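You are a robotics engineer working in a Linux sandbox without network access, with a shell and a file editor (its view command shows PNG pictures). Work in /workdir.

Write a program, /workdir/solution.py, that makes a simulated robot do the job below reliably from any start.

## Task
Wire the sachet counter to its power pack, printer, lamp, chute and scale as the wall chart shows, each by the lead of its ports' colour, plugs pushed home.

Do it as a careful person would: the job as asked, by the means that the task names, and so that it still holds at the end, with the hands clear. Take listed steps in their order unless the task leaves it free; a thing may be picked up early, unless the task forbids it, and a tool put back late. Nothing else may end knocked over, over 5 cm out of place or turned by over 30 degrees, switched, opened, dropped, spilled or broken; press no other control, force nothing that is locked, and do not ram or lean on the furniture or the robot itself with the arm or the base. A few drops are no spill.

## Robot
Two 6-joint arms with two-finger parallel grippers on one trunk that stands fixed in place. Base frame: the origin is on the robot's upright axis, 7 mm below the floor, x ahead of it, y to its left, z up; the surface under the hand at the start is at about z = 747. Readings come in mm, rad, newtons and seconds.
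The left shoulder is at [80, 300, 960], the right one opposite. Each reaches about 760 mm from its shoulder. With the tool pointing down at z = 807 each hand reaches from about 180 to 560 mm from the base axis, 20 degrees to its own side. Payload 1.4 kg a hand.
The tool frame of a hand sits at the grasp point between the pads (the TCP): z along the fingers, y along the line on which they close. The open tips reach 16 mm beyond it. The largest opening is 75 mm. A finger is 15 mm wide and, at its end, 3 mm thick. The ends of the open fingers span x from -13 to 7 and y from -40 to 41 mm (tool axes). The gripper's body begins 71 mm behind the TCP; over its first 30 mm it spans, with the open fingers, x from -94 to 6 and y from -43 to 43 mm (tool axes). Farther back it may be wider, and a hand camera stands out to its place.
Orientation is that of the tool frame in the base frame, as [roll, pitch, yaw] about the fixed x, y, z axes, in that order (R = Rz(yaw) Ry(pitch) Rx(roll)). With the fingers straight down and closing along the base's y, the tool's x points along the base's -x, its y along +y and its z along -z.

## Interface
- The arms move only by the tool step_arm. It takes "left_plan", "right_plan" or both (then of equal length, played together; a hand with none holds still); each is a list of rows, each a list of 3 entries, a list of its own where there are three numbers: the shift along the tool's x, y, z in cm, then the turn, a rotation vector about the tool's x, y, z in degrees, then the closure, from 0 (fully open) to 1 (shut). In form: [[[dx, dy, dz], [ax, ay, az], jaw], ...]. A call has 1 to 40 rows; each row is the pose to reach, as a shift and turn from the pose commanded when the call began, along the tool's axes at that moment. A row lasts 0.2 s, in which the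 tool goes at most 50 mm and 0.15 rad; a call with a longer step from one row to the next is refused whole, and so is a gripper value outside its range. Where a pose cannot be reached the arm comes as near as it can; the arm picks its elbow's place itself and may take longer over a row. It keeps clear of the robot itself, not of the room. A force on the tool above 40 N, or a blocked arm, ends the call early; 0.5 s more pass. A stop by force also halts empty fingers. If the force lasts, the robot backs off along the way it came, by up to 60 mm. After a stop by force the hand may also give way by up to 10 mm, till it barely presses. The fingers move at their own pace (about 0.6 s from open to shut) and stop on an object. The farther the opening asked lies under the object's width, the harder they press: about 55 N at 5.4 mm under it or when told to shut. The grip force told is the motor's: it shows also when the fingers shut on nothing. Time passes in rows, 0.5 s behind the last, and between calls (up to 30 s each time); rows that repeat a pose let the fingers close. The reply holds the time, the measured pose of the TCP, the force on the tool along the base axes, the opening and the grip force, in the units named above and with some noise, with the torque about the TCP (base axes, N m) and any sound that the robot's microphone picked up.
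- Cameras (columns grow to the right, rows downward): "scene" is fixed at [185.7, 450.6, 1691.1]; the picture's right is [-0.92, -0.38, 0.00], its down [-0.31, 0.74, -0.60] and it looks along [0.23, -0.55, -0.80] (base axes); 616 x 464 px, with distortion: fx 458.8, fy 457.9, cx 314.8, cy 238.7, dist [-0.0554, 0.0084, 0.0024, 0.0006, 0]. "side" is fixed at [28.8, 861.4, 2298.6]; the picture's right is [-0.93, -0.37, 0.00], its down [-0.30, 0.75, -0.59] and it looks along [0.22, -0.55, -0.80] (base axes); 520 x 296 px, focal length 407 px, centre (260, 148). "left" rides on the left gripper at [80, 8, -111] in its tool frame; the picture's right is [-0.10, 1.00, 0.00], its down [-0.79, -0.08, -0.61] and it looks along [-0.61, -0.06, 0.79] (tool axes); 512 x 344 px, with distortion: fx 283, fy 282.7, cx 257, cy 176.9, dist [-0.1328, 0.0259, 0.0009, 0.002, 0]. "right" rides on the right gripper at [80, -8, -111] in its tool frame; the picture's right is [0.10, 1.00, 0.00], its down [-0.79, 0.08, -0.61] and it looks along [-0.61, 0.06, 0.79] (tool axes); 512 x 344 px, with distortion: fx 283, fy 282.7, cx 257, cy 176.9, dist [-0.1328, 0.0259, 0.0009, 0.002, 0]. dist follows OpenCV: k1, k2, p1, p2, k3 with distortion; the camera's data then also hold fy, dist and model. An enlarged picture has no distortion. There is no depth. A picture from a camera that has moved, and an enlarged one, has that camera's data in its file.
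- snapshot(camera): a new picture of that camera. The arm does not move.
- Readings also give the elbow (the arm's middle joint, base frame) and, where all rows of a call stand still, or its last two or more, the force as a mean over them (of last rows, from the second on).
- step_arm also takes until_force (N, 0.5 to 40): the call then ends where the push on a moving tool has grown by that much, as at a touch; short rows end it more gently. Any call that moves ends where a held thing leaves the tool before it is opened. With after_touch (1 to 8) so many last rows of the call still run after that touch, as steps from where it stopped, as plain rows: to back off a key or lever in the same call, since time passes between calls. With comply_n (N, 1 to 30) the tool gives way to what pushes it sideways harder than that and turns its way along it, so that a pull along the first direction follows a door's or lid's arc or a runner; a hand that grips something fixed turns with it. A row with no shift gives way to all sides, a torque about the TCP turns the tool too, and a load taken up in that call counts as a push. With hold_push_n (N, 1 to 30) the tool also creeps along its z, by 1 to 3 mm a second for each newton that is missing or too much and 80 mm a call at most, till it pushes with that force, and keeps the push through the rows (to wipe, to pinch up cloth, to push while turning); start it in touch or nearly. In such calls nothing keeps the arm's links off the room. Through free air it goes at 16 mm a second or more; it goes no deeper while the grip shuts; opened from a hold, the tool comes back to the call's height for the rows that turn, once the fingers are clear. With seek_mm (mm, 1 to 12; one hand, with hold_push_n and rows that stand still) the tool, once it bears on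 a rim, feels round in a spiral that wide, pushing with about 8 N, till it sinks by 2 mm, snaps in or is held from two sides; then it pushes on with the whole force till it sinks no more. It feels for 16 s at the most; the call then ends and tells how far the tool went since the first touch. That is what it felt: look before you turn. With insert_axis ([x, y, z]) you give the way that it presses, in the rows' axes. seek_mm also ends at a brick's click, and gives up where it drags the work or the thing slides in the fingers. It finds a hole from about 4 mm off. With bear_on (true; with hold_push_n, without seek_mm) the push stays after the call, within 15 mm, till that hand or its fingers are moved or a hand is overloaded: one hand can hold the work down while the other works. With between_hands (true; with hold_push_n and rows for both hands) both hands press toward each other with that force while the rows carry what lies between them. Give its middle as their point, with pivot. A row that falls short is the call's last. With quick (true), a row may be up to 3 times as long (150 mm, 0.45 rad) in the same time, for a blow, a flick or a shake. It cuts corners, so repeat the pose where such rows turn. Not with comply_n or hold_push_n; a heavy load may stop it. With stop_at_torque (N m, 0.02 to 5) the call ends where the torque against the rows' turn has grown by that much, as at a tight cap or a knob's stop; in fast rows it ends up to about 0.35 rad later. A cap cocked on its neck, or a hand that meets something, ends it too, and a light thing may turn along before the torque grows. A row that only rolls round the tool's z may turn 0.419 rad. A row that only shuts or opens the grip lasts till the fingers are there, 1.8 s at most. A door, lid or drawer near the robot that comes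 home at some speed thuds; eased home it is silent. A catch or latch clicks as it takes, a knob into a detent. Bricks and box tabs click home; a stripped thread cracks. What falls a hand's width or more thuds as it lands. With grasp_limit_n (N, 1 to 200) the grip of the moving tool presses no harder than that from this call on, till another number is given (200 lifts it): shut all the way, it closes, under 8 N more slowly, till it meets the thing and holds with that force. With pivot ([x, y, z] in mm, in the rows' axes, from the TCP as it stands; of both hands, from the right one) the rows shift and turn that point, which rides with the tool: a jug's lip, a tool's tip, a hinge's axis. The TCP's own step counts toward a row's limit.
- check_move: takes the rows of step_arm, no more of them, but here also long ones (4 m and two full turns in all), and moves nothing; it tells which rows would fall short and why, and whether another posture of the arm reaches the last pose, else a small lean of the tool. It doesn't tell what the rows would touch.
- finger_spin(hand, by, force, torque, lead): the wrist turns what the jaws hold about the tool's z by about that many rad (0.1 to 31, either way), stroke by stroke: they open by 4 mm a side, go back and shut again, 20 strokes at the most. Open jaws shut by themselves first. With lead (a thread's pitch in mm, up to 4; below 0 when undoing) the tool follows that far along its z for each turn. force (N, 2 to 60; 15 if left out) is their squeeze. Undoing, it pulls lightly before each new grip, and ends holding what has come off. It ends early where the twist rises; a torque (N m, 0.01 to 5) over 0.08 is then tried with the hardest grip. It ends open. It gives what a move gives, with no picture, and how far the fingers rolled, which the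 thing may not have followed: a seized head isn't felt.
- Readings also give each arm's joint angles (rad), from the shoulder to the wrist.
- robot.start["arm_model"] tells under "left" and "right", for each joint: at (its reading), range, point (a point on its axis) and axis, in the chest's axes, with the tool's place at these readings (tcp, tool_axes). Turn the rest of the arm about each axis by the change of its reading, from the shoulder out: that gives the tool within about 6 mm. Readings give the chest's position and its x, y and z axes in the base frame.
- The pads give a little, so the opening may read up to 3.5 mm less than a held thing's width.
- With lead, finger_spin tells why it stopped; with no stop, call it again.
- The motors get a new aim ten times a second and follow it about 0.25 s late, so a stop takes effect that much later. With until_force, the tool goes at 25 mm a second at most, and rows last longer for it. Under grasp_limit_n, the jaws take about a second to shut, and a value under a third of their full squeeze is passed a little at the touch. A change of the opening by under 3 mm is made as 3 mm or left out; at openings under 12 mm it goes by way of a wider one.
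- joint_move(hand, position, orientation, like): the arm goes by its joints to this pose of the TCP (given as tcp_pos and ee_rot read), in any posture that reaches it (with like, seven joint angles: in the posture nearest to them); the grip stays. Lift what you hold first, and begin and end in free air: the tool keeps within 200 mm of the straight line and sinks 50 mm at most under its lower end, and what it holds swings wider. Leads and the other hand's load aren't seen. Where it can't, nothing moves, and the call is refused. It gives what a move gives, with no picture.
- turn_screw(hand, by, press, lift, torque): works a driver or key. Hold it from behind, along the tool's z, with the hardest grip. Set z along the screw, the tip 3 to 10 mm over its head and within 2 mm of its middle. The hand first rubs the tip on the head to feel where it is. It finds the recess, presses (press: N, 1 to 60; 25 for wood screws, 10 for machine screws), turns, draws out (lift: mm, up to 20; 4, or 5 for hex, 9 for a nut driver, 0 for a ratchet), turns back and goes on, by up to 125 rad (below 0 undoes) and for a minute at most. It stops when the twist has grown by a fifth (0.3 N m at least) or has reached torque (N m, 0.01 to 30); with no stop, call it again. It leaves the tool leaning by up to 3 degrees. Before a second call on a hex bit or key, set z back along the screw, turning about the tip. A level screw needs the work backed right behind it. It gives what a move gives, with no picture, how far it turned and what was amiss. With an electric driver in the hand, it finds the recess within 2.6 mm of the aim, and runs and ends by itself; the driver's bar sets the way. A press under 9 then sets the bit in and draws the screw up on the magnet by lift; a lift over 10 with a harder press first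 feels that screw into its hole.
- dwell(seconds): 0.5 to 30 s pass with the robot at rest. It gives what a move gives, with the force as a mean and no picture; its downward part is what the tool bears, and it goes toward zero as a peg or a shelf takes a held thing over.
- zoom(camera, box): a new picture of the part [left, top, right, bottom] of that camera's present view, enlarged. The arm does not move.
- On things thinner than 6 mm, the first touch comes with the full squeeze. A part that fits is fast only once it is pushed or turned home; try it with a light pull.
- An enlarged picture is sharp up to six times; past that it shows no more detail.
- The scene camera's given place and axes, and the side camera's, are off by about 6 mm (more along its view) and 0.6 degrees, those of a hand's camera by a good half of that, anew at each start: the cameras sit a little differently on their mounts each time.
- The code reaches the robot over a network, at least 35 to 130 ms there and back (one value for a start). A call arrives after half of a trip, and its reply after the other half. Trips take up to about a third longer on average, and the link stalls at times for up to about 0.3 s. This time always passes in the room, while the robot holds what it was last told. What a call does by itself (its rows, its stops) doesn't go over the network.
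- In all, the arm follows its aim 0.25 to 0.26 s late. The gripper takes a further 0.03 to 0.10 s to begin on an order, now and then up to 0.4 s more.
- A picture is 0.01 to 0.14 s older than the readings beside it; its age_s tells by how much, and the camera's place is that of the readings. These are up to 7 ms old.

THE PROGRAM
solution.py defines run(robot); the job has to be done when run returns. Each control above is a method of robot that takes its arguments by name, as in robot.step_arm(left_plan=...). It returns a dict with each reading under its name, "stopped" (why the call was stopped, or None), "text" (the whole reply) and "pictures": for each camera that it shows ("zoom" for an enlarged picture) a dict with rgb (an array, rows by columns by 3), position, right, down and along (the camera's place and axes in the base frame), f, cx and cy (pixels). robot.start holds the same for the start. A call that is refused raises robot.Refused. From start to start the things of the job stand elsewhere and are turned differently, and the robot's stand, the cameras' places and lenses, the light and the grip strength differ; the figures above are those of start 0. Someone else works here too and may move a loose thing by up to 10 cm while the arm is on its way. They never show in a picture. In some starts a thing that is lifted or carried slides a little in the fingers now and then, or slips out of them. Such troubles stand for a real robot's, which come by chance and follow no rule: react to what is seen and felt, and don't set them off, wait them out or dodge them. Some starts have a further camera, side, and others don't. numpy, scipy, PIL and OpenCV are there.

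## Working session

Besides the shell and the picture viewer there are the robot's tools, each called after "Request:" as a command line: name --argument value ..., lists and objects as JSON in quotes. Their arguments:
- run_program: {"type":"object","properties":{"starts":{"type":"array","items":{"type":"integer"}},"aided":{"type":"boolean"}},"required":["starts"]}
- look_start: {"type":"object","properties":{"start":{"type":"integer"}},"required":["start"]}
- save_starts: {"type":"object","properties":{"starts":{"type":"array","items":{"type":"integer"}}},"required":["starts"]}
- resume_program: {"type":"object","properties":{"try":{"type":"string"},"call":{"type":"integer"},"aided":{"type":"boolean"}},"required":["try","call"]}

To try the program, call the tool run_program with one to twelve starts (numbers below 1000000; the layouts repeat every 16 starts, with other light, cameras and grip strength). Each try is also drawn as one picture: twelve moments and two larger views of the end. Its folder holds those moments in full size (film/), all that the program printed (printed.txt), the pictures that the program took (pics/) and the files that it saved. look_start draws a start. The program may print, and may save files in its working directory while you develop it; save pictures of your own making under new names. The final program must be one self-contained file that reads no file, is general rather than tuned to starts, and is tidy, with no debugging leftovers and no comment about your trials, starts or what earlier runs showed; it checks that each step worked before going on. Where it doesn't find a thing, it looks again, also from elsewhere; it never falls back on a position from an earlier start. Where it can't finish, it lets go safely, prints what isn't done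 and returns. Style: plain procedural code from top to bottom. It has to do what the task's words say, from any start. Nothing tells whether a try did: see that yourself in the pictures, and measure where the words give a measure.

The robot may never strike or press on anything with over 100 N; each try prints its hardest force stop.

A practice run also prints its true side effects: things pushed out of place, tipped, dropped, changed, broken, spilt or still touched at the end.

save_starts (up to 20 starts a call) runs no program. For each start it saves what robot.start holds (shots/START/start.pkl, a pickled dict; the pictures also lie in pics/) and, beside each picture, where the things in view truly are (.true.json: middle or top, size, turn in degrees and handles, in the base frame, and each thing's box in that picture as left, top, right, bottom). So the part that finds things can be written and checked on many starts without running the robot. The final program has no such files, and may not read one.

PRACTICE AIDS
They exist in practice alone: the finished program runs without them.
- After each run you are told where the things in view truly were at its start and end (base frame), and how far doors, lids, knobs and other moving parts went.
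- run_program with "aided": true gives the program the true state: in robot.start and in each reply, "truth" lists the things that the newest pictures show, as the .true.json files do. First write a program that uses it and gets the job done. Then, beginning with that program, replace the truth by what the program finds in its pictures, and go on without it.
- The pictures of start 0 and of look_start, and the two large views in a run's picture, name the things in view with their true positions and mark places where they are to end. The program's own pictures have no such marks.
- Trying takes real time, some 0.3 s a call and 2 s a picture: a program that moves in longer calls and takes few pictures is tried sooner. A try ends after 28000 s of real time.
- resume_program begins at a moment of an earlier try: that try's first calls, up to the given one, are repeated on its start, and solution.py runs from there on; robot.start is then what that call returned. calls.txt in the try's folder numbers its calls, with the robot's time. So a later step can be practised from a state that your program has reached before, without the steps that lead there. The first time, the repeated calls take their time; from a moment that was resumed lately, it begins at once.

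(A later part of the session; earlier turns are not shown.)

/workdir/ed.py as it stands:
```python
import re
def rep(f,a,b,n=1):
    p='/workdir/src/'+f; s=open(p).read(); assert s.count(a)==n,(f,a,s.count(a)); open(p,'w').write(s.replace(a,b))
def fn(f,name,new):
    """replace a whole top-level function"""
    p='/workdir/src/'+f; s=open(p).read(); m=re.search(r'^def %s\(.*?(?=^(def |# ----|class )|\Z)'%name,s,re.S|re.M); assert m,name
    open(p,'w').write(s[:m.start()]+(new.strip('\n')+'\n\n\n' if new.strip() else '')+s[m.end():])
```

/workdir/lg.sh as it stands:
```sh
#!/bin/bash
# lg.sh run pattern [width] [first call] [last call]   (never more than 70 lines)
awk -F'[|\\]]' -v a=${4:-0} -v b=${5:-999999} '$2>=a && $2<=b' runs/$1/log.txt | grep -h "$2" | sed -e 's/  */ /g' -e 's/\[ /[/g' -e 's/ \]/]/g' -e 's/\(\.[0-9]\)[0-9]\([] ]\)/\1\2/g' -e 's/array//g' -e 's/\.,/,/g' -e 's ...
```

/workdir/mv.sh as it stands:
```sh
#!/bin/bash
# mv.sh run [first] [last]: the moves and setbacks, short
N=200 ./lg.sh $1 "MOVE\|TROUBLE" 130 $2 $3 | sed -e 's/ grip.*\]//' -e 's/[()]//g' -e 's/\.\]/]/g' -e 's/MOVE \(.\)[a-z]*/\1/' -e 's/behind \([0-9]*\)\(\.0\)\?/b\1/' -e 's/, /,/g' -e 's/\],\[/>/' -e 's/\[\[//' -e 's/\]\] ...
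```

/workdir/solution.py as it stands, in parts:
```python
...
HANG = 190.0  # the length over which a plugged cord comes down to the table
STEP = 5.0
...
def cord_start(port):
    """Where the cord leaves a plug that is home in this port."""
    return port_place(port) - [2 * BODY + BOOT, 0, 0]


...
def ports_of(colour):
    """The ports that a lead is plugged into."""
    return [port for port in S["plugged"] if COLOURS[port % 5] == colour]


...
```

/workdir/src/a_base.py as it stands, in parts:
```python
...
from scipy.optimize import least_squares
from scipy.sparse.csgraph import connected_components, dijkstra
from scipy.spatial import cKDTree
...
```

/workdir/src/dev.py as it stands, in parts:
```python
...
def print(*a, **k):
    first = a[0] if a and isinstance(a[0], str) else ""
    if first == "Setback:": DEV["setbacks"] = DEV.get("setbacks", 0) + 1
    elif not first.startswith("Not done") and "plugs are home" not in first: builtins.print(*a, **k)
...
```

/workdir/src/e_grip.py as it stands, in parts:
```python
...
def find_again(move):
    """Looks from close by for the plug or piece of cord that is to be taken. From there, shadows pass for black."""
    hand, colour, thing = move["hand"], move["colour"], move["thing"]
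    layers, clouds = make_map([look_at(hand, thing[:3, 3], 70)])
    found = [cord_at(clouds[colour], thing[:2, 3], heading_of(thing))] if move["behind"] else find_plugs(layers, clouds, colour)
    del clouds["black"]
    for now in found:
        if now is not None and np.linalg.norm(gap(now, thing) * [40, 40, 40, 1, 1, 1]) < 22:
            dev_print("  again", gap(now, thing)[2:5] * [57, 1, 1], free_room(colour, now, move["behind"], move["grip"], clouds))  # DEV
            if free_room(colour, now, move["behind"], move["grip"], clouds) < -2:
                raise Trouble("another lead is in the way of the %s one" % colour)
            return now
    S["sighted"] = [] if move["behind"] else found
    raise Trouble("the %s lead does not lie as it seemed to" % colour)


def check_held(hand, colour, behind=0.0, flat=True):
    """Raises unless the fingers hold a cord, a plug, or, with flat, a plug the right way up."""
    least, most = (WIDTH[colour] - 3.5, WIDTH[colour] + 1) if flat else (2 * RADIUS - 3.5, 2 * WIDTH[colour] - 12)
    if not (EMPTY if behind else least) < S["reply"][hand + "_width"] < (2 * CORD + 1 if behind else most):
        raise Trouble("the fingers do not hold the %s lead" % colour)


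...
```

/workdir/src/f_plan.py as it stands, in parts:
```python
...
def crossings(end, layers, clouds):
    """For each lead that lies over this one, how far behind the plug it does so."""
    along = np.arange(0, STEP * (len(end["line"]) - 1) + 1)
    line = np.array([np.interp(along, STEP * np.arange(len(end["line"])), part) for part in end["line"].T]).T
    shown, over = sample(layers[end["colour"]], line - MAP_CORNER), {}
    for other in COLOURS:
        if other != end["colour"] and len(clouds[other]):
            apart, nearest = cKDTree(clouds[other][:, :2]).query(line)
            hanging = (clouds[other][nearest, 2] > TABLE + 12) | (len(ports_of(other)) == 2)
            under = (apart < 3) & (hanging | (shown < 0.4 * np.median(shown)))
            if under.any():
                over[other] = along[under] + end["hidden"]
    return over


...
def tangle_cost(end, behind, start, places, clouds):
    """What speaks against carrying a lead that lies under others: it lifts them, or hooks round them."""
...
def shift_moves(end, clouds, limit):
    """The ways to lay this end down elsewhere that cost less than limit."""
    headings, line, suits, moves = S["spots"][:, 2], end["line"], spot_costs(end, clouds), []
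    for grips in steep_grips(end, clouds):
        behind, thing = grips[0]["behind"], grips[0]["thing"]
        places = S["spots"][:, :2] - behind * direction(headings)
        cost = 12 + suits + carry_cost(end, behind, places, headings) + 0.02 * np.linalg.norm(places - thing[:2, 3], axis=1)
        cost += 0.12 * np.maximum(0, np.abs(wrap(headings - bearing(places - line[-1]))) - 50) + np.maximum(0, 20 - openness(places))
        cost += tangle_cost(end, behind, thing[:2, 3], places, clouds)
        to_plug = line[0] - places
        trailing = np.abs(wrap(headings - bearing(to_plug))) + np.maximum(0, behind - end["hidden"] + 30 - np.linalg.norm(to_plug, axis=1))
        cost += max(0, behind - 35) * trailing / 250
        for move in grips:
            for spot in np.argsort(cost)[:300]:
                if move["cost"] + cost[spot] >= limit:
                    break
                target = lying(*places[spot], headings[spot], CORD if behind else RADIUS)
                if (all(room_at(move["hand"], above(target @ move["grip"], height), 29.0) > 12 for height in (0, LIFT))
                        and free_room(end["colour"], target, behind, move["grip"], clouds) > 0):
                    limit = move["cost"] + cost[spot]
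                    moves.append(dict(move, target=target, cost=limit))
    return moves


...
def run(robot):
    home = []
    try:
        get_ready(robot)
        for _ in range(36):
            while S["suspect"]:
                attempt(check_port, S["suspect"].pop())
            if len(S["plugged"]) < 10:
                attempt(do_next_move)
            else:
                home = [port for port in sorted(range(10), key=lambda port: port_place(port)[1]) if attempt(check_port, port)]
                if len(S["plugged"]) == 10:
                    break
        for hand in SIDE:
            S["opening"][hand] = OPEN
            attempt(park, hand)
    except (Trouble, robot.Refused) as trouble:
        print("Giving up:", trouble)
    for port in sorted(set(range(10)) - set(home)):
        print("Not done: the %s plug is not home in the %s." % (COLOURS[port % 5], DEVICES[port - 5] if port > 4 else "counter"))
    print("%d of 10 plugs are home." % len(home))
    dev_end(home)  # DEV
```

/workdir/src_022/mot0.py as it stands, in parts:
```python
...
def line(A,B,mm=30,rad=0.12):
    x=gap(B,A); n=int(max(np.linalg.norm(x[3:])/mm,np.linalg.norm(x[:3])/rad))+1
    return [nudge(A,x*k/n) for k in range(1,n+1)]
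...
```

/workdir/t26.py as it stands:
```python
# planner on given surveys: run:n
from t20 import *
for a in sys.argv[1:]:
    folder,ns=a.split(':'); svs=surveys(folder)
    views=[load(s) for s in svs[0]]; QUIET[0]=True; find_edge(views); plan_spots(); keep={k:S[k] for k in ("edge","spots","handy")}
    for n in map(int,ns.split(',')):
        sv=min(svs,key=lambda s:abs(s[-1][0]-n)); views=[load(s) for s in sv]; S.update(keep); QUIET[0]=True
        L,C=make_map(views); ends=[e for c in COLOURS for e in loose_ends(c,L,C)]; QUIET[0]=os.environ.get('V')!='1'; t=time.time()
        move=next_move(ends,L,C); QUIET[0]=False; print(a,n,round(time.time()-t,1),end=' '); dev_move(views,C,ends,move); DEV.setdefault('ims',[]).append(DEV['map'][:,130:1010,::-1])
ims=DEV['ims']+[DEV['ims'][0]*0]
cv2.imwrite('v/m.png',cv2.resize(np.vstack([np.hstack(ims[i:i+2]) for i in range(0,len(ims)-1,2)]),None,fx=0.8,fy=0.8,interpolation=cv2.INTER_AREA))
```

```bash
cd /workdir && python3 - <<'EOF'
from ed import *
rep('f_plan.py','''        cost += tangle_cost(end, behind, thing[:2, 3], places, clouds)
''','''        cost += np.maximum(tangle_cost(end, behind, thing[:2, 3], places, clouds),
                           tangle_cost(end, behind, line[0], cord_start(end["port"])[None, :2], clouds))
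''')
rep('f_plan.py','''    along = np.arange(0, STEP * (len(end["line"]) - 1) + 1)
''','''    along = np.arange(0, max(1, STEP * (len(end["line"]) - 1) - HANG / 2 * len(ports_of(end["colour"]))))
''')
rep('f_plan.py','range(36)','range(34)')
EOF
(python3 t26.py 022_start4:908,1028 022_start2:1057,555 > /tmp/1.txt & python3 t26.py 022_start0:290,577 022_start5:320,505 > /tmp/2.txt; wait); cat /tmp/1.txt /tmp/2.txt | sed 's/array//g; s/  */ /g' | cut -d' ' -f2- | cut -c1-150; cat src/[a-f]_*.py src/dev.py > solution.py
cat > lint.py <<'EOF'
import ast,builtins,sys
src=open(sys.argv[1] if len(sys.argv)>1 else 'solution.py').read(); tree=ast.parse(src)
top=set(dir(builtins)); defs=set()
for n in tree.body:
    if isinstance(n,(ast.FunctionDef,ast.ClassDef)): defs.add(n.name)
    elif isinstance(n,(ast.Import,ast.ImportFrom)): defs|={(a.asname or a.name).split('.')[0] for a in n.names}
    else: defs|={x.id for x in ast.walk(n) if isinstance(x,ast.Name) and isinstance(x.ctx,ast.Store)}
used={x.id for x in ast.walk(tree) if isinstance(x,ast.Name) and isinstance(x.ctx,ast.Load)}
for n in tree.body:
    if isinstance(n,ast.FunctionDef):
        loc={x.id for x in ast.walk(n) if isinstance(x,ast.Name) and isinstance(x.ctx,ast.Store)}|{x.arg for x in ast.walk(n) if isinstance(x,ast.arg)}|{x.name for x in ast.walk(n) if isinstance(x,(ast.FunctionDef,ast.ExceptHandler))}
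        ld={x.id for x in ast.walk(n) if isinstance(x,ast.Name) and isinstance(x.ctx,ast.Load)}
        if ld-loc-defs-top: print('undefined in',n.name,ld-loc-defs-top)
        un={v for v in loc-ld-{n.name,None,'_'}}
        if un and not n.name.startswith('dev'): print('unused in',n.name,un)
print('unused',{d for d in defs-used if not d.startswith('dev')})
EOF
python3 lint.py
```

```text
908 0.0 MOVE left yellow 7 behind 0 [([-218., -209., -55.])] grip [ 0.7 0. -0.7] 2 
1028 0.0 MOVE left yellow 7 behind 0 [([-241., -65., -65.])] grip [ 0.7 -0.1 -0.7] 5 s-12
1057 0.2 MOVE left black 0 behind 0 [([-150., -22., -70.])] grip [ 0.7 0. -0.7] 36 
555 0.2 MOVE left white 1 behind 165.0 [([-98., -12., -69.]), ([-179., 227., -80.])] grip [ 0.5 0. -0.9] 57 
290 0.2 MOVE right blue 4 behind 0 [([-159., -29., 80.])] grip [ 0.7 0. -0.7] 43 
577 0.3 MOVE left white 1 behind 225.0 [([-144., 41., -95.]), ([-169., 212., -80.])] grip [ 0. 0. -1.] 47 
320 0.2 MOVE left white 1 behind 195.0 [([-128., 24., -85.]), ([-184., 182., -80.])] grip [ 0. 0. -1.] 57 
505 0.2 MOVE right blue 4 behind 0 [([-164., -29., 95.])] grip [ 0.7 0. -0.7] 40 
unused {'time', 'connected_components'}
```

```bash
cd /workdir && sed -i 's/import connected_components, dijkstra/import dijkstra/' src/a_base.py && cat src/[a-f]_*.py src/dev.py > solution.py && python3 lint.py && grep -c "pop" runs/022_start2/log.txt; rm -rf runs/00* runs/01[0-4]*
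```

```text
unused {'time'}
0
```

Request:
run_program --starts '[0,1,4,5,6,7,8,9,10,11,12,13]' --aided true

```text
start 0: the program ran to its end; ended at 1764 s after 1571 calls; force stops 0; side effects: none; picture: runs/023_start0/film.png
truly, at the start (base frame, mm): black lead middle [291.0, 24.0, 750.0]; black plug middle [366.0, 216.0, 753.0], turned -2.0 degrees; black plug middle [212.0, -173.0, 753.0], turned 161.0 degrees; white lead middle [375.0, 27.0, 749.0]; white plug middle [389.0, 238.0, 753.0], turned 11.0 degrees; white plug middle [320.0, -181.0, 753.0], turned 169.0 degrees; yellow lead middle [230.0, -98.0, 750.0]; yellow plug middle [181.0, -308.0, 753.0], turned 180.0 degrees; red lead middle [397.0, -138.0, 749.0]; red plug middle [445.0, 74.0, 753.0], turned -13.0 degrees; red plug middle [375.0, -354.0, 753.0], turned -180.0 degrees; blue lead middle [286.0, -120.0, 749.0]; blue plug middle [343.0, 85.0, 753.0], turned -8.0 degrees; blue plug middle [281.0, -327.0, 753.0], turned -162.0 degrees; large check weight middle [531.0, 323.0, 779.0], turned -12.0 degrees; large check weight middle [541.0, 376.0, 779.0], turned -12.0 degrees
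truly, at the end (base frame, mm): black lead middle [388.0, 175.0, 765.0]; black plug middle [504.0, 239.0, 787.0], turned -101.0 degrees; black plug middle [464.0, 45.0, 787.0], turned -102.0 degrees; white lead middle [375.0, 26.0, 749.0]; white plug middle [389.0, 238.0, 753.0], turned 9.0 degrees; white plug middle [320.0, -181.0, 753.0], turned 168.0 degrees; yellow lead middle [223.0, -96.0, 749.0]; yellow plug middle [179.0, -304.0, 753.0], turned -174.0 degrees; red lead middle [313.0, -181.0, 765.0]; red plug middle [436.0, -103.0, 787.0], turned -102.0 degrees; red plug middle [394.0, -306.0, 787.0], turned -102.0 degrees; blue lead middle [308.0, -268.0, 778.0]; blue plug middle [423.0, -151.0, 787.0], turned -102.0 degrees; blue plug middle [370.0, -421.0, 787.0], turned 78.0 degrees; large check weight middle [531.0, 323.0, 779.0], turned -12.0 degrees; large check weight middle [541.0, 376.0, 779.0], turned -12.0 degrees
home 0 plugged 6 setbacks 12

start 1: the program ran to its end; ended at 950 s after 795 calls; force stops 0; side effects: none; picture: runs/023_start1/film.png
truly, at the start (base frame, mm): black lead middle [346.0, -53.0, 735.0]; black plug middle [353.0, 159.0, 738.0], turned -21.0 degrees; black plug middle [335.0, -267.0, 738.0], turned 167.0 degrees; white lead middle [366.0, -12.0, 737.0]; white plug middle [447.0, 159.0, 738.0], turned -53.0 degrees; white plug middle [399.0, -209.0, 738.0], turned -175.0 degrees; yellow lead middle [226.0, -67.0, 731.0]; yellow plug middle [265.0, 119.0, 738.0], turned -61.0 degrees; yellow plug middle [311.0, -257.0, 738.0], turned -143.0 degrees; red lead middle [455.0, -9.0, 736.0]; red plug middle [497.0, 183.0, 738.0], turned -39.0 degrees; red plug middle [525.0, -208.0, 738.0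], turned -155.0 degrees; blue lead middle [490.0, -92.0, 735.0]; blue plug middle [508.0, 125.0, 738.0], turned -5.0 degrees; blue plug middle [472.0, -308.0, 738.0], turned 175.0 degrees; large check weight middle [502.0, 449.0, 764.0], turned 4.0 degrees
truly, at the end (base frame, mm): black lead middle [408.0, 189.0, 753.0]; black plug middle [502.0, 306.0, 772.0], turned -86.0 degrees; black plug middle [517.0, 109.0, 772.0], turned -86.0 degrees; white lead middle [411.0, 138.0, 748.0]; white plug middle [510.0, 204.0, 772.0], turned -87.0 degrees; white plug middle [520.0, 59.0, 772.0], turned -86.0 degrees; yellow lead middle [423.0, -93.0, 752.0]; yellow plug middle [527.0, 9.0, 772.0], turned -86.0 degrees; yellow plug middle [538.0, -160.0, 772.0], turned -86.0 degrees; red lead middle [432.0, -152.0, 755.0]; red plug middle [530.0, -41.0, 772.0], turned 94.0 degrees; red plug middle [545.0, -247.0, 772.0], turned 94.0 degrees; blue lead middle [450.0, -232.0, 750.0]; blue plug middle [532.0, -91.0, 772.0], turned -85.0 degrees; blue plug middle [552.0, -364.0, 772.0], turned -87.0 degrees; large check weight middle [506.0, 395.0, 764.0], turned 4.0 degrees
home 10 plugged 10 setbacks 1

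start 4: the program ran to its end; ended at 1143 s after 970 calls; force stops 0; side effects: none; picture: runs/023_start4/film.png
truly, at the start (base frame, mm): black lead middle [275.0, 197.0, 739.0]; black plug middle [337.0, 383.0, 743.0], turned -54.0 degrees; black plug middle [296.0, -15.0, 743.0], turned -174.0 degrees; white lead middle [426.0, 105.0, 742.0]; white plug middle [369.0, 289.0, 743.0], turned 48.0 degrees; white plug middle [413.0, -107.0, 743.0], turned -180.0 degrees; yellow lead middle [196.0, -22.0, 738.0]; yellow plug middle [250.0, 186.0, 743.0], turned -8.0 degrees; yellow plug middle [221.0, -216.0, 743.0], turned -129.0 degrees; red lead middle [438.0, 47.0, 740.0]; red plug middle [462.0, 262.0, 743.0], turned -13.0 degrees; red plug middle [455.0, -169.0, 743.0], turned -168.0 degrees; blue lead middle [447.0, 134.0, 739.0]; blue plug middle [405.0, 347.0, 743.0], turned 13.0 degrees; blue plug middle [462.0, -81.0, 743.0], turned 174.0 degrees
truly, at the end (base frame, mm): black lead middle [358.0, 266.0, 757.0]; black plug middle [456.0, 375.0, 777.0], turned -87.0 degrees; black plug middle [468.0, 177.0, 776.0], turned -86.0 degrees; white lead middle [357.0, 195.0, 754.0]; white plug middle [462.0, 272.0, 777.0], turned -88.0 degrees; white plug middle [470.0, 127.0, 776.0], turned -86.0 degrees; yellow lead middle [371.0, -4.0, 756.0]; yellow plug middle [476.0, 78.0, 777.0], turned -87.0 degrees; yellow plug middle [487.0, -92.0, 777.0], turned -86.0 degrees; red lead middle [395.0, -86.0, 756.0]; red plug middle [479.0, 28.0, 777.0], turned -87.0 degrees; red plug middle [492.0, -179.0, 777.0], turned -86.0 degrees; blue lead middle [398.0, -160.0, 757.0]; blue plug middle [482.0, -22.0, 777.0], turned -87.0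 degrees; blue plug middle [498.0, -296.0, 777.0], turned -88.0 degrees; large check weight middle [460.0, 463.0, 769.0], turned 3.0 degrees
home 10 plugged 10 setbacks 2

start 5: the program ran to its end; ended at 1231 s after 1064 calls; force stops 0; side effects: none; picture: runs/023_start5/film.png
truly, at the start (base frame, mm): black lead middle [270.0, 15.0, 746.0]; black plug middle [326.0, 224.0, 748.0], turned -14.0 degrees; black plug middle [231.0, -196.0, 748.0], turned 176.0 degrees; white lead middle [397.0, -49.0, 744.0]; white plug middle [421.0, 165.0, 748.0], turned -7.0 degrees; white plug middle [372.0, -263.0, 748.0], turned 173.0 degrees; yellow lead middle [268.0, -96.0, 745.0]; yellow plug middle [279.0, 121.0, 748.0], turned -3.0 degrees; yellow plug middle [228.0, -309.0, 748.0], turned 162.0 degrees; red lead middle [412.0, 37.0, 747.0]; red plug middle [504.0, 226.0, 748.0], turned -28.0 degrees; red plug middle [435.0, -155.0, 749.0], turned -141.0 degrees; blue lead middle [374.0, -92.0, 745.0]; blue plug middle [369.0, 118.0, 748.0], turned 29.0 degrees; blue plug middle [285.0, -267.0, 748.0], turned 107.0 degrees; large check weight middle [528.0, 357.0, 774.0], turned -6.0 degrees
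truly, at the end (base frame, mm): black lead middle [401.0, 194.0, 760.0]; black plug middle [510.0, 271.0, 781.0], turned -97.0 degrees; black plug middle [489.0, 74.0, 782.0], turned -95.0 degrees; white lead middle [384.0, 95.0, 760.0]; white plug middle [499.0, 168.0, 782.0], turned -95.0 degrees; white plug middle [485.0, 23.0, 782.0], turned -95.0 degrees; yellow lead middle [365.0, -99.0, 763.0]; yellow plug middle [483.0, -26.0, 782.0], turned -95.0 degrees; yellow plug middle [467.0, -196.0, 782.0], turned -95.0 degrees; red lead middle [365.0, -159.0, 760.0]; red plug middle [477.0, -76.0, 782.0], turned -95.0 degrees; red plug middle [458.0, -282.0, 782.0], turned -96.0 degrees; blue lead middle [370.0, -246.0, 762.0]; blue plug middle [473.0, -126.0, 782.0], turned -95.0 degrees; blue plug middle [446.0, -399.0, 782.0], turned -96.0 degrees; large check weight middle [528.0, 357.0, 774.0], turned -6.0 degrees
home 10 plugged 10 setbacks 1

start 6: the program ran to its end; ended at 1228 s after 1073 calls; force stops 0; side effects: none; picture: runs/023_start6/film.png
truly, at the start (base frame, mm): black lead middle [436.0, 150.0, 747.0]; black plug middle [407.0, 349.0, 749.0], turned -25.0 degrees; black plug middle [536.0, -37.0, 749.0], turned -146.0 degrees; white lead middle [377.0, 47.0, 748.0]; white plug middle [362.0, 240.0, 749.0], turned 6.0 degrees; white plug middle [485.0, -115.0, 749.0], turned -121.0 degrees; yellow lead middle [280.0, 48.0, 746.0]; yellow plug middle [280.0, 248.0, 749.0], turned -41.0 degrees; yellow plug middle [368.0, -147.0, 749.0], turned -145.0 degrees; red lead middle [479.0, 2.0, 746.0]; red plug middle [361.0, 181.0, 752.0], turned 44.0 degrees; red plug middle [543.0, -203.0, 749.0], turned -167.0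 degrees; blue lead middle [376.0, 21.0, 745.0]; blue plug middle [333.0, 232.0, 749.0], turned 19.0 degrees; blue plug middle [411.0, -193.0, 749.0], turned -168.0 degrees; large check weight middle [438.0, 487.0, 775.0], turned 13.0 degrees
truly, at the end (base frame, mm): black lead middle [373.0, 274.0, 763.0]; black plug middle [449.0, 399.0, 783.0], turned -77.0 degrees; black plug middle [494.0, 206.0, 783.0], turned -77.0 degrees; white lead middle [382.0, 223.0, 761.0]; white plug middle [472.0, 298.0, 782.0], turned -77.0 degrees; white plug middle [505.0, 157.0, 782.0], turned -76.0 degrees; yellow lead middle [431.0, 2.0, 763.0]; yellow plug middle [520.0, 109.0, 783.0], turned -77.0 degrees; yellow plug middle [559.0, -56.0, 783.0], turned -77.0 degrees; red lead middle [456.0, -74.0, 761.0]; red plug middle [531.0, 61.0, 783.0], turned -78.0 degrees; red plug middle [578.0, -141.0, 783.0], turned -76.0 degrees; blue lead middle [492.0, -153.0, 768.0]; blue plug middle [542.0, 11.0, 783.0], turned -75.0 degrees; blue plug middle [605.0, -255.0, 783.0], turned -77.0 degrees; large check weight middle [438.0, 487.0, 775.0], turned 13.0 degrees
home 10 plugged 10 setbacks 1

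start 7: the program ran to its end; ended at 1196 s after 979 calls; force stops 0; side effects: none; picture: runs/023_start7/film.png
truly, at the start (base frame, mm): black lead middle [423.0, 242.0, 753.0]; black plug middle [415.0, 429.0, 755.0], turned 53.0 degrees; black plug middle [317.0, 62.0, 755.0], turned 142.0 degrees; white lead middle [394.0, 228.0, 752.0]; white plug middle [376.0, 422.0, 755.0], turned -21.0 degrees; white plug middle [450.0, 38.0, 755.0], turned -174.0 degrees; yellow lead middle [246.0, 99.0, 751.0]; yellow plug middle [291.0, 270.0, 755.0], turned -64.0 degrees; yellow plug middle [350.0, -77.0, 755.0], turned -126.0 degrees; red lead middle [493.0, 92.0, 751.0]; red plug middle [494.0, 308.0, 755.0], turned -4.0 degrees; red plug middle [548.0, -115.0, 755.0], turned -153.0 degrees; blue lead middle [375.0, 150.0, 751.0]; blue plug middle [289.0, 341.0, 755.0], turned 43.0 degrees; blue plug middle [433.0, -53.0, 755.0], turned -142.0 degrees; large check weight middle [457.0, 573.0, 780.0], turned 9.0 degrees
truly, at the end (base frame, mm): black lead middle [372.0, 375.0, 769.0]; black plug middle [461.0, 485.0, 788.0], turned -81.0 degrees; black plug middle [490.0, 289.0, 788.0], turned -81.0 degrees; white lead middle [379.0, 299.0, 765.0]; white plug middle [476.0, 383.0, 788.0], turned -82.0 degrees; white plug middle [498.0, 239.0, 789.0], turned -80.0 degrees; yellow lead middle [411.0, 93.0, 768.0]; yellow plug middle [508.0, 191.0, 788.0], turned -82.0 degrees; yellow plug middle [533.0, 22.0, 788.0], turned -81.0 degrees; red lead middle [426.0, 22.0, 768.0]; red plug middle [516.0, 141.0, 788.0], turned 101.0 degrees; red plug middle [547.0, -63.0, 788.0], turned -77.0 degrees; blue lead middle [470.0, -72.0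, 781.0]; blue plug middle [523.0, 91.0, 789.0], turned -80.0 degrees; blue plug middle [564.0, -180.0, 788.0], turned -80.0 degrees; large check weight middle [457.0, 573.0, 780.0], turned 9.0 degrees
home 10 plugged 10 setbacks 0

start 8: the program ran to its end; ended at 1313 s after 1179 calls; force stops 0; side effects: none; picture: runs/023_start8/film.png
truly, at the start (base frame, mm): black lead middle [398.0, 79.0, 742.0]; black plug middle [350.0, 282.0, 745.0], turned 43.0 degrees; black plug middle [396.0, -135.0, 745.0], turned 174.0 degrees; white lead middle [383.0, 79.0, 741.0]; white plug middle [396.0, 294.0, 745.0], turned -3.0 degrees; white plug middle [371.0, -136.0, 745.0], turned 177.0 degrees; yellow lead middle [218.0, -87.0, 742.0]; yellow plug middle [269.0, 107.0, 745.0], turned -38.0 degrees; yellow plug middle [289.0, -280.0, 745.0], turned -152.0 degrees; red lead middle [451.0, -81.0, 742.0]; red plug middle [438.0, 136.0, 745.0], turned 0.0 degrees; red plug middle [432.0, -293.0, 745.0], turned 158.0 degrees; blue lead middle [381.0, -59.0, 744.0]; blue plug middle [328.0, 112.0, 746.0], turned 61.0 degrees; blue plug middle [382.0, -265.0, 745.0], turned -162.0 degrees; large check weight middle [420.0, 395.0, 771.0], turned 7.0 degrees
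truly, at the end (base frame, mm): black lead middle [338.0, 219.0, 757.0]; black plug middle [420.0, 306.0, 778.0], turned -82.0 degrees; black plug middle [445.0, 110.0, 779.0], turned -83.0 degrees; white lead middle [334.0, 114.0, 756.0]; white plug middle [433.0, 204.0, 779.0], turned -82.0 degrees; white plug middle [450.0, 60.0, 778.0], turned -81.0 degrees; yellow lead middle [368.0, -109.0, 758.0]; yellow plug middle [460.0, 11.0, 779.0], turned -83.0 degrees; yellow plug middle [480.0, -158.0, 779.0], turned -83.0 degrees; red lead middle [380.0, -140.0, 757.0]; red plug middle [465.0, -38.0, 779.0], turned -83.0 degrees; red plug middle [491.0, -244.0, 779.0], turned -83.0 degrees; blue lead middle [400.0, -244.0, 762.0]; blue plug middle [471.0, -88.0, 779.0], turned -83.0 degrees; blue plug middle [504.0, -361.0, 779.0], turned -83.0 degrees; large check weight middle [420.0, 395.0, 771.0], turned 7.0 degrees
home 10 plugged 10 setbacks 1

start 9: the program ran to its end; ended at 1431 s after 1261 calls; force stops 1, the hardest at 40 N; side effects: none; picture: runs/023_start9/film.png
truly, at the start (base frame, mm): black lead middle [373.0, 165.0, 738.0]; black plug middle [377.0, 362.0, 742.0], turned 36.0 degrees; black plug middle [297.0, -33.0, 742.0], turned 162.0 degrees; white lead middle [398.0, 125.0, 740.0]; white plug middle [448.0, 331.0, 742.0], turned -12.0 degrees; white plug middle [427.0, -74.0, 742.0], turned -138.0 degrees; yellow lead middle [283.0, 36.0, 738.0]; yellow plug middle [305.0, 247.0, 742.0], turned -8.0 degrees; yellow plug middle [357.0, -152.0, 742.0], turned -134.0 degrees; red lead middle [485.0, 174.0, 739.0]; red plug middle [482.0, 388.0, 742.0], turned 1.0 degrees; red plug middle [429.0, -29.0, 742.0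], turned 152.0 degrees; blue lead middle [489.0, 42.0, 738.0]; blue plug middle [468.0, 258.0, 742.0], turned 6.0 degrees; blue plug middle [510.0, -175.0, 742.0], turned -174.0 degrees; large check weight middle [476.0, 524.0, 768.0], turned 6.0 degrees
truly, at the end (base frame, mm): black lead middle [394.0, 296.0, 754.0]; black plug middle [475.0, 435.0, 776.0], turned -82.0 degrees; black plug middle [494.0, 238.0, 776.0], turned -83.0 degrees; white lead middle [382.0, 260.0, 755.0]; white plug middle [485.0, 333.0, 775.0], turned -85.0 degrees; white plug middle [499.0, 189.0, 776.0], turned -86.0 degrees; yellow lead middle [406.0, 45.0, 755.0]; yellow plug middle [507.0, 139.0, 776.0], turned -84.0 degrees; yellow plug middle [523.0, -30.0, 776.0], turned -84.0 degrees; red lead middle [417.0, -15.0, 753.0]; red plug middle [512.0, 89.0, 776.0], turned -85.0 degrees; red plug middle [532.0, -117.0, 776.0], turned -84.0 degrees; blue lead middle [437.0, -107.0, 757.0]; blue plug middle [515.0, 39.0, 776.0], turned -83.0 degrees; blue plug middle [543.0, -234.0, 775.0], turned -85.0 degrees; large check weight middle [476.0, 524.0, 768.0], turned 6.0 degrees
home 8 plugged 10 setbacks 6

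start 10: the program ran to its end; ended at 1078 s after 909 calls; force stops 0; side effects: none; picture: runs/023_start10/film.png
truly, at the start (base frame, mm): black lead middle [276.0, 40.0, 736.0]; black plug middle [308.0, 248.0, 737.0], turned -15.0 degrees; black plug middle [330.0, -157.0, 738.0], turned -142.0 degrees; white lead middle [460.0, 3.0, 734.0]; white plug middle [481.0, 214.0, 737.0], turned 18.0 degrees; white plug middle [459.0, -211.0, 737.0], turned -171.0 degrees; yellow lead middle [269.0, 5.0, 733.0]; yellow plug middle [268.0, 220.0, 737.0], turned -12.0 degrees; yellow plug middle [267.0, -210.0, 737.0], turned 170.0 degrees; red lead middle [440.0, 142.0, 733.0]; red plug middle [413.0, 355.0, 737.0], turned 16.0 degrees; red plug middle [408.0, -70.0, 737.0], turned 161.0 degrees; blue lead middle [358.0, -20.0, 733.0]; blue plug middle [368.0, 197.0, 737.0], turned -3.0 degrees; blue plug middle [348.0, -237.0, 737.0], turned 177.0 degrees
truly, at the end (base frame, mm): black lead middle [401.0, 288.0, 750.0]; black plug middle [511.0, 380.0, 771.0], turned -93.0 degrees; black plug middle [500.0, 182.0, 771.0], turned -93.0 degrees; white lead middle [397.0, 191.0, 749.0]; white plug middle [505.0, 277.0, 770.0], turned -93.0 degrees; white plug middle [497.0, 132.0, 771.0], turned -93.0 degrees; yellow lead middle [382.0, 6.0, 750.0]; yellow plug middle [497.0, 82.0, 771.0], turned -93.0 degrees; yellow plug middle [486.0, -87.0, 771.0], turned -93.0 degrees; red lead middle [384.0, -65.0, 749.0]; red plug middle [494.0, 32.0, 771.0], turned -93.0 degrees; red plug middle [483.0, -174.0, 771.0], turned -93.0 degrees; blue lead middle [390.0, -150.0, 753.0]; blue plug middle [490.0, -18.0, 770.0], turned -92.0 degrees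; blue plug middle [476.0, -292.0, 771.0], turned -93.0 degrees; large check weight middle [525.0, 467.0, 763.0], turned -3.0 degrees
home 10 plugged 10 setbacks 1

start 11: the program ran to its end; ended at 1568 s after 1306 calls; force stops 0; side effects: none; picture: runs/023_start11/film.png
truly, at the start (base frame, mm): black lead middle [384.0, 93.0, 746.0]; black plug middle [364.0, 287.0, 749.0], turned -18.0 degrees; black plug middle [351.0, -115.0, 750.0], turned 157.0 degrees; white lead middle [438.0, 28.0, 745.0]; white plug middle [438.0, 221.0, 750.0], turned -29.0 degrees; white plug middle [419.0, -183.0, 749.0], turned 162.0 degrees; yellow lead middle [281.0, -45.0, 745.0]; yellow plug middle [254.0, 169.0, 749.0], turned -11.0 degrees; yellow plug middle [312.0, -260.0, 749.0], turned -170.0 degrees; red lead middle [503.0, -73.0, 745.0]; red plug middle [506.0, 145.0, 749.0], turned -1.0 degrees; red plug middle [501.0, -291.0, 749.0], turned 178.0 degrees; blue lead middle [380.0, -7.0, 746.0]; blue plug middle [408.0, 208.0, 750.0], turned -12.0 degrees; blue plug middle [374.0, -224.0, 749.0], turned -180.0 degrees; large check weight middle [511.0, 410.0, 775.0], turned 2.0 degrees
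truly, at the end (base frame, mm): black lead middle [419.0, 195.0, 763.0]; black plug middle [505.0, 322.0, 782.0], turned -87.0 degrees; black plug middle [512.0, 124.0, 783.0], turned -87.0 degrees; white lead middle [406.0, 151.0, 760.0]; white plug middle [507.0, 220.0, 782.0], turned -92.0 degrees; white plug middle [513.0, 74.0, 783.0], turned -88.0 degrees; yellow lead middle [443.0, -37.0, 770.0]; yellow plug middle [517.0, 24.0, 783.0], turned -89.0 degrees; yellow plug middle [523.0, -146.0, 783.0], turned -88.0 degrees; red lead middle [418.0, -122.0, 760.0]; red plug middle [518.0, -26.0, 783.0], turned -89.0 degrees; red plug middle [524.0, -233.0, 783.0], turned -88.0 degrees; blue lead middle [439.0, -227.0, 768.0]; blue plug middle [520.0, -76.0, 783.0], turned -88.0 degrees; blue plug middle [529.0, -350.0, 783.0], turned -89.0 degrees; large check weight middle [511.0, 410.0, 775.0], turned 2.0 degrees
home 10 plugged 10 setbacks 2

start 12: the program ran to its end; ended at 1709 s after 1435 calls; force stops 0; side effects: scale lead a on the floor; scale lead b on the floor; picture: runs/023_start12/film.png
truly, at the start (base frame, mm): black lead middle [342.0, 70.0, 749.0]; black plug middle [375.0, 283.0, 752.0], turned -9.0 degrees; black plug middle [308.0, -143.0, 752.0], turned 171.0 degrees; white lead middle [406.0, -111.0, 748.0]; white plug middle [390.0, 103.0, 752.0], turned 8.0 degrees; white plug middle [387.0, -325.0, 752.0], turned 171.0 degrees; yellow lead middle [270.0, -100.0, 748.0]; yellow plug middle [269.0, 115.0, 752.0], turned -12.0 degrees; yellow plug middle [293.0, -314.0, 752.0], turned 178.0 degrees; red lead middle [452.0, -95.0, 748.0]; red plug middle [431.0, 116.0, 752.0], turned 27.0 degrees; red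 plug middle [409.0, -304.0, 752.0], turned 161.0 degrees; blue lead middle [348.0, -20.0, 750.0]; blue plug middle [306.0, 181.0, 752.0], turned 22.0 degrees; blue plug middle [347.0, -230.0, 752.0], turned 174.0 degrees; large check weight middle [461.0, 370.0, 777.0], turned 3.0 degrees
truly, at the end (base frame, mm): black lead middle [357.0, 177.0, 763.0]; black plug middle [456.0, 282.0, 785.0], turned -87.0 degrees; black plug middle [466.0, 84.0, 785.0], turned -87.0 degrees; white lead middle [363.0, 102.0, 765.0]; white plug middle [459.0, 181.0, 786.0], turned -93.0 degrees; white plug middle [468.0, 34.0, 786.0], turned -86.0 degrees; yellow lead middle [369.0, -101.0, 764.0]; yellow plug middle [474.0, -15.0, 785.0], turned -87.0 degrees; yellow plug middle [483.0, -185.0, 785.0], turned -87.0 degrees; red lead middle [379.0, -167.0, 764.0]; red plug middle [477.0, -65.0, 785.0], turned -87.0 degrees; red plug middle [487.0, -272.0, 785.0], turned -87.0 degrees; blue lead middle [174.0, -416.0, 11.0]; blue plug middle [140.0, -332.0, 12.0], turned -112.0 degrees; large check weight middle [461.0, 370.0, 777.0], turned 3.0 degrees; large check weight middle [459.0, 424.0, 777.0], turned 3.0 degrees
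home 0 plugged 8 setbacks 11

start 13: the program ran to its end; ended at 1122 s after 968 calls; force stops 0; side effects: none; picture: runs/023_start13/film.png
truly, at the start (base frame, mm): black lead middle [317.0, 108.0, 739.0]; black plug middle [268.0, 310.0, 743.0], turned 28.0 degrees; black plug middle [315.0, -105.0, 743.0], turned -177.0 degrees; white lead middle [382.0, 210.0, 739.0]; white plug middle [305.0, 409.0, 743.0], turned 17.0 degrees; white plug middle [402.0, 6.0, 743.0], turned 164.0 degrees; yellow lead middle [272.0, 1.0, 739.0]; yellow plug middle [227.0, 214.0, 743.0], turned 8.0 degrees; yellow plug middle [306.0, -214.0, 743.0], turned -171.0 degrees; red lead middle [439.0, 50.0, 739.0]; red plug middle [418.0, 266.0, 743.0], turned 14.0 degrees; red plug middle [434.0, -168.0, 743.0], turned -179.0 degrees; blue lead middle [343.0, -3.0, 739.0]; blue plug middle [341.0, 211.0, 743.0], turned 2.0 degrees; blue plug middle [413.0, -196.0, 743.0], turned -137.0 degrees
truly, at the end (base frame, mm): black lead middle [339.0, 307.0, 757.0]; black plug middle [432.0, 410.0, 776.0], turned -84.0 degrees; black plug middle [454.0, 213.0, 776.0], turned -84.0 degrees; white lead middle [345.0, 259.0, 759.0]; white plug middle [442.0, 308.0, 778.0], turned -86.0 degrees; white plug middle [458.0, 165.0, 777.0], turned -88.0 degrees; yellow lead middle [366.0, 22.0, 756.0]; yellow plug middle [467.0, 114.0, 777.0], turned -84.0 degrees; yellow plug middle [485.0, -55.0, 777.0], turned -84.0 degrees; red lead middle [379.0, -49.0, 755.0]; red plug middle [472.0, 64.0, 777.0], turned -84.0 degrees; red plug middle [495.0, -142.0, 777.0], turned -84.0 degrees; blue lead middle [413.0, -143.0, 762.0]; blue plug middle [477.0, 14.0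, 776.0], turned -83.0 degrees; blue plug middle [507.0, -259.0, 776.0], turned -84.0 degrees; large check weight middle [432.0, 499.0, 769.0], turned 6.0 degrees
home 10 plugged 10 setbacks 4
```

```bash
cd /workdir && sed -i "s#-e 's/the //g'#-e 's/the //g' -e 's/ lead does not lie as it seemed to/ MOVED/' -e 's/fingers do not hold/MISS/'#" mv.sh && ./mv.sh 023_start0; ./mv.sh 023_start12; for s in 1 4 5 6 8 9 10 11 13; do echo -n "$s: "; ./lg.sh 023_start$s TROUBLE 70 | sed 's/TROUBLE //; s/the //g' | tr '\n' ' '; echo; done
```

```text
[94] r blue 9 b0 -120,-300,-60 67  ! no clear way for right arm
[135] r blue 9 b0 -123,-301,-60>-90,-310,-60 19 
[175] r blue 9 b0 -92,-315,-60 12  ! no clear way for right arm
[217] r blue 9 b0 -93,-317,-60>-110,-410,-80 28 
[255] r blue 9 b0 -113,-415,-80 0  ! no clear way for right arm
[297] r blue 9 b0 -113,-416,-80 28  ! no clear way for right arm
[339] r blue 9 b0 -113,-418,-75>-90,-360,-60 28 
[379] r blue 9 b0 -91,-362,-55 9  ! no clear way for right arm
[421] r blue 4 b0 -134,29,70 27 
[487] r blue 9 b0 -90,-370,-40>-90,-260,-40 32 
[524] r blue 9 b0 -95,-260,0>-170,-135,100 35 
[563] r blue 9 b0 -167,-132,95 0  ! no clear way for right arm
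[605] r blue 9 b0 -165,-130,90>-150,-35,80 26 
[644] r blue 9 b0 -149,-42,90 0  ! no clear way for right arm
[687] r blue 9 b0 -151,-46,90>-130,65,80 26 
[725] r blue 9 b0 -132,44,75 12  ! blue plug sits askew in fingers
[781] r red 8 b0 -24,-308,-75>-90,-285,-60 58 
[821] r red 8 b0 -91,-292,-70 0 
[879] l red 3 b0 -44,99,70>-70,-35,60 44 
[916] r red 3 b0 -73,-33,30 4 
[963] r blue 9 b45 -69,-348,-34>-158,-316,-80 60 
[1000] r blue 9 b0 -149,-355,-55 7 s-12 ! blue plug sits askew in fingers
[1056] r blue 9 b165 -166,-285,-63>-192,-167,-60 65 
[1093] r blue 9 b0 -112,-287,-25>-130,-435,-80 56 
[1131] r blue 9 b0 -130,-430,-70 38  ! no clear way for right arm
[1176] r blue 9 b60 -152,-376,-69>-160,-326,-80 49 
[1215] r blue 9 b0 -154,-379,-65 28  ! no clear way for right arm
[1258] r blue 9 b0 -156,-380,-65>-130,15,80 52 
[1296] r blue 9 b0 -136,-2,60 72  ! no clear way for right arm
[1339] l black 5 b0 -146,249,100 76 s-12
[1387] l blue 9 b0 -122,-8,25>-170,190,80 30 
[1424] r blue 9 b0 -173,190,55 46 
[1494] r black 0 b0 -199,-42,-100>-170,-10,-80 61 
[1534] l black 0 b0 -173,-4,-80 0 

[103] r red 8 b45 -77,-242,-107>-178,-291,-80 59 
[140] r red 8 b0 -175,-339,-85 2 
[189] l red 3 b0 -53,63,75>-190,65,100 27 
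[224] r red 3 b0 -191,66,100 0 
[273] l black 5 b0 -96,307,80 65 
[323] l black 0 b0 -181,-47,-90 0 
[372] r yellow 7 b0 -210,-289,-95 82 s12
[419] r yellow 2 b0 -213,148,80 35 
[471] l white 6 b60 -87,79,95>-136,201,40 108 
[509] r white 6 b0 -126,266,115>-70,165,60 60 
[550] l white 6 b45 -93,189,-20>-112,175,20 47  ! MISS white lead
[583] l white 6 b180 -181,95,76>-239,-22,20 70 
[621] l white 6 b75 -175,36,13>-197,214,-100 47 
[660] l white 1 b210 -239,100,-63>-226,247,-80 73 
[701] l white 6 b75 -144,316,-69>-217,264,-100 67  ! white MOVED
[731] l white 1 b180 -221,207,-64>-221,242,-80 76 
[770] l white 6 b60 -234,237,114>-200,67,-120 64 
[810] l white 6 b0 -263,149,5>-230,90,-100 43 
[849] l white 6 b0 -232,103,-70 19 s-12
[942] l white 1 b90 -109,44,-5>-160,65,0 50 
[981] l white 1 b0 -51,52,10 3  ! white plug sits askew in fingers
[1032] l white 1 b45 -101,36,-2>-124,94,-40 62 
[1070] l white 1 b45 -125,71,12>-222,84,-100 62 
[1108] l white 1 b0 -221,-7,-60 3 s-12 ! white plug sits askew in fingers
[1157] l white 1 b0 -62,48,0 25 
[1215] r blue 9 b240 -151,24,-96>-210,98,-60 157 
[1251] r blue 9 b180 -227,43,-58>-241,-362,80 57  ! no lead can be taken as it lies
1: [436] white plug sits askew in fingers 
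4: [557] no room to take white lead [589] no room to take white lead 
5: [809] fingers do not hold blue lead 
6: [964] white plug sits askew in fingers 
8: [854] white plug sits askew in fingers 
9: [793] white lead does not lie as it seemed to [821] white lead does not lie as it seemed to [849] white lead does not lie as it seemed to [916] white lead does not lie as it seemed to [1201] no clear way for left arm [1215] no clear way for left arm 
10: [210] white plug sits askew in fingers 
11: [238] red lead does not lie as it seemed to [266] red lead does not lie as it seemed to 
13: [557] fingers do not hold blue lead [590] fingers do not hold blue lead [705] fingers do not hold blue lead [745] fingers do not hold blue lead 
```

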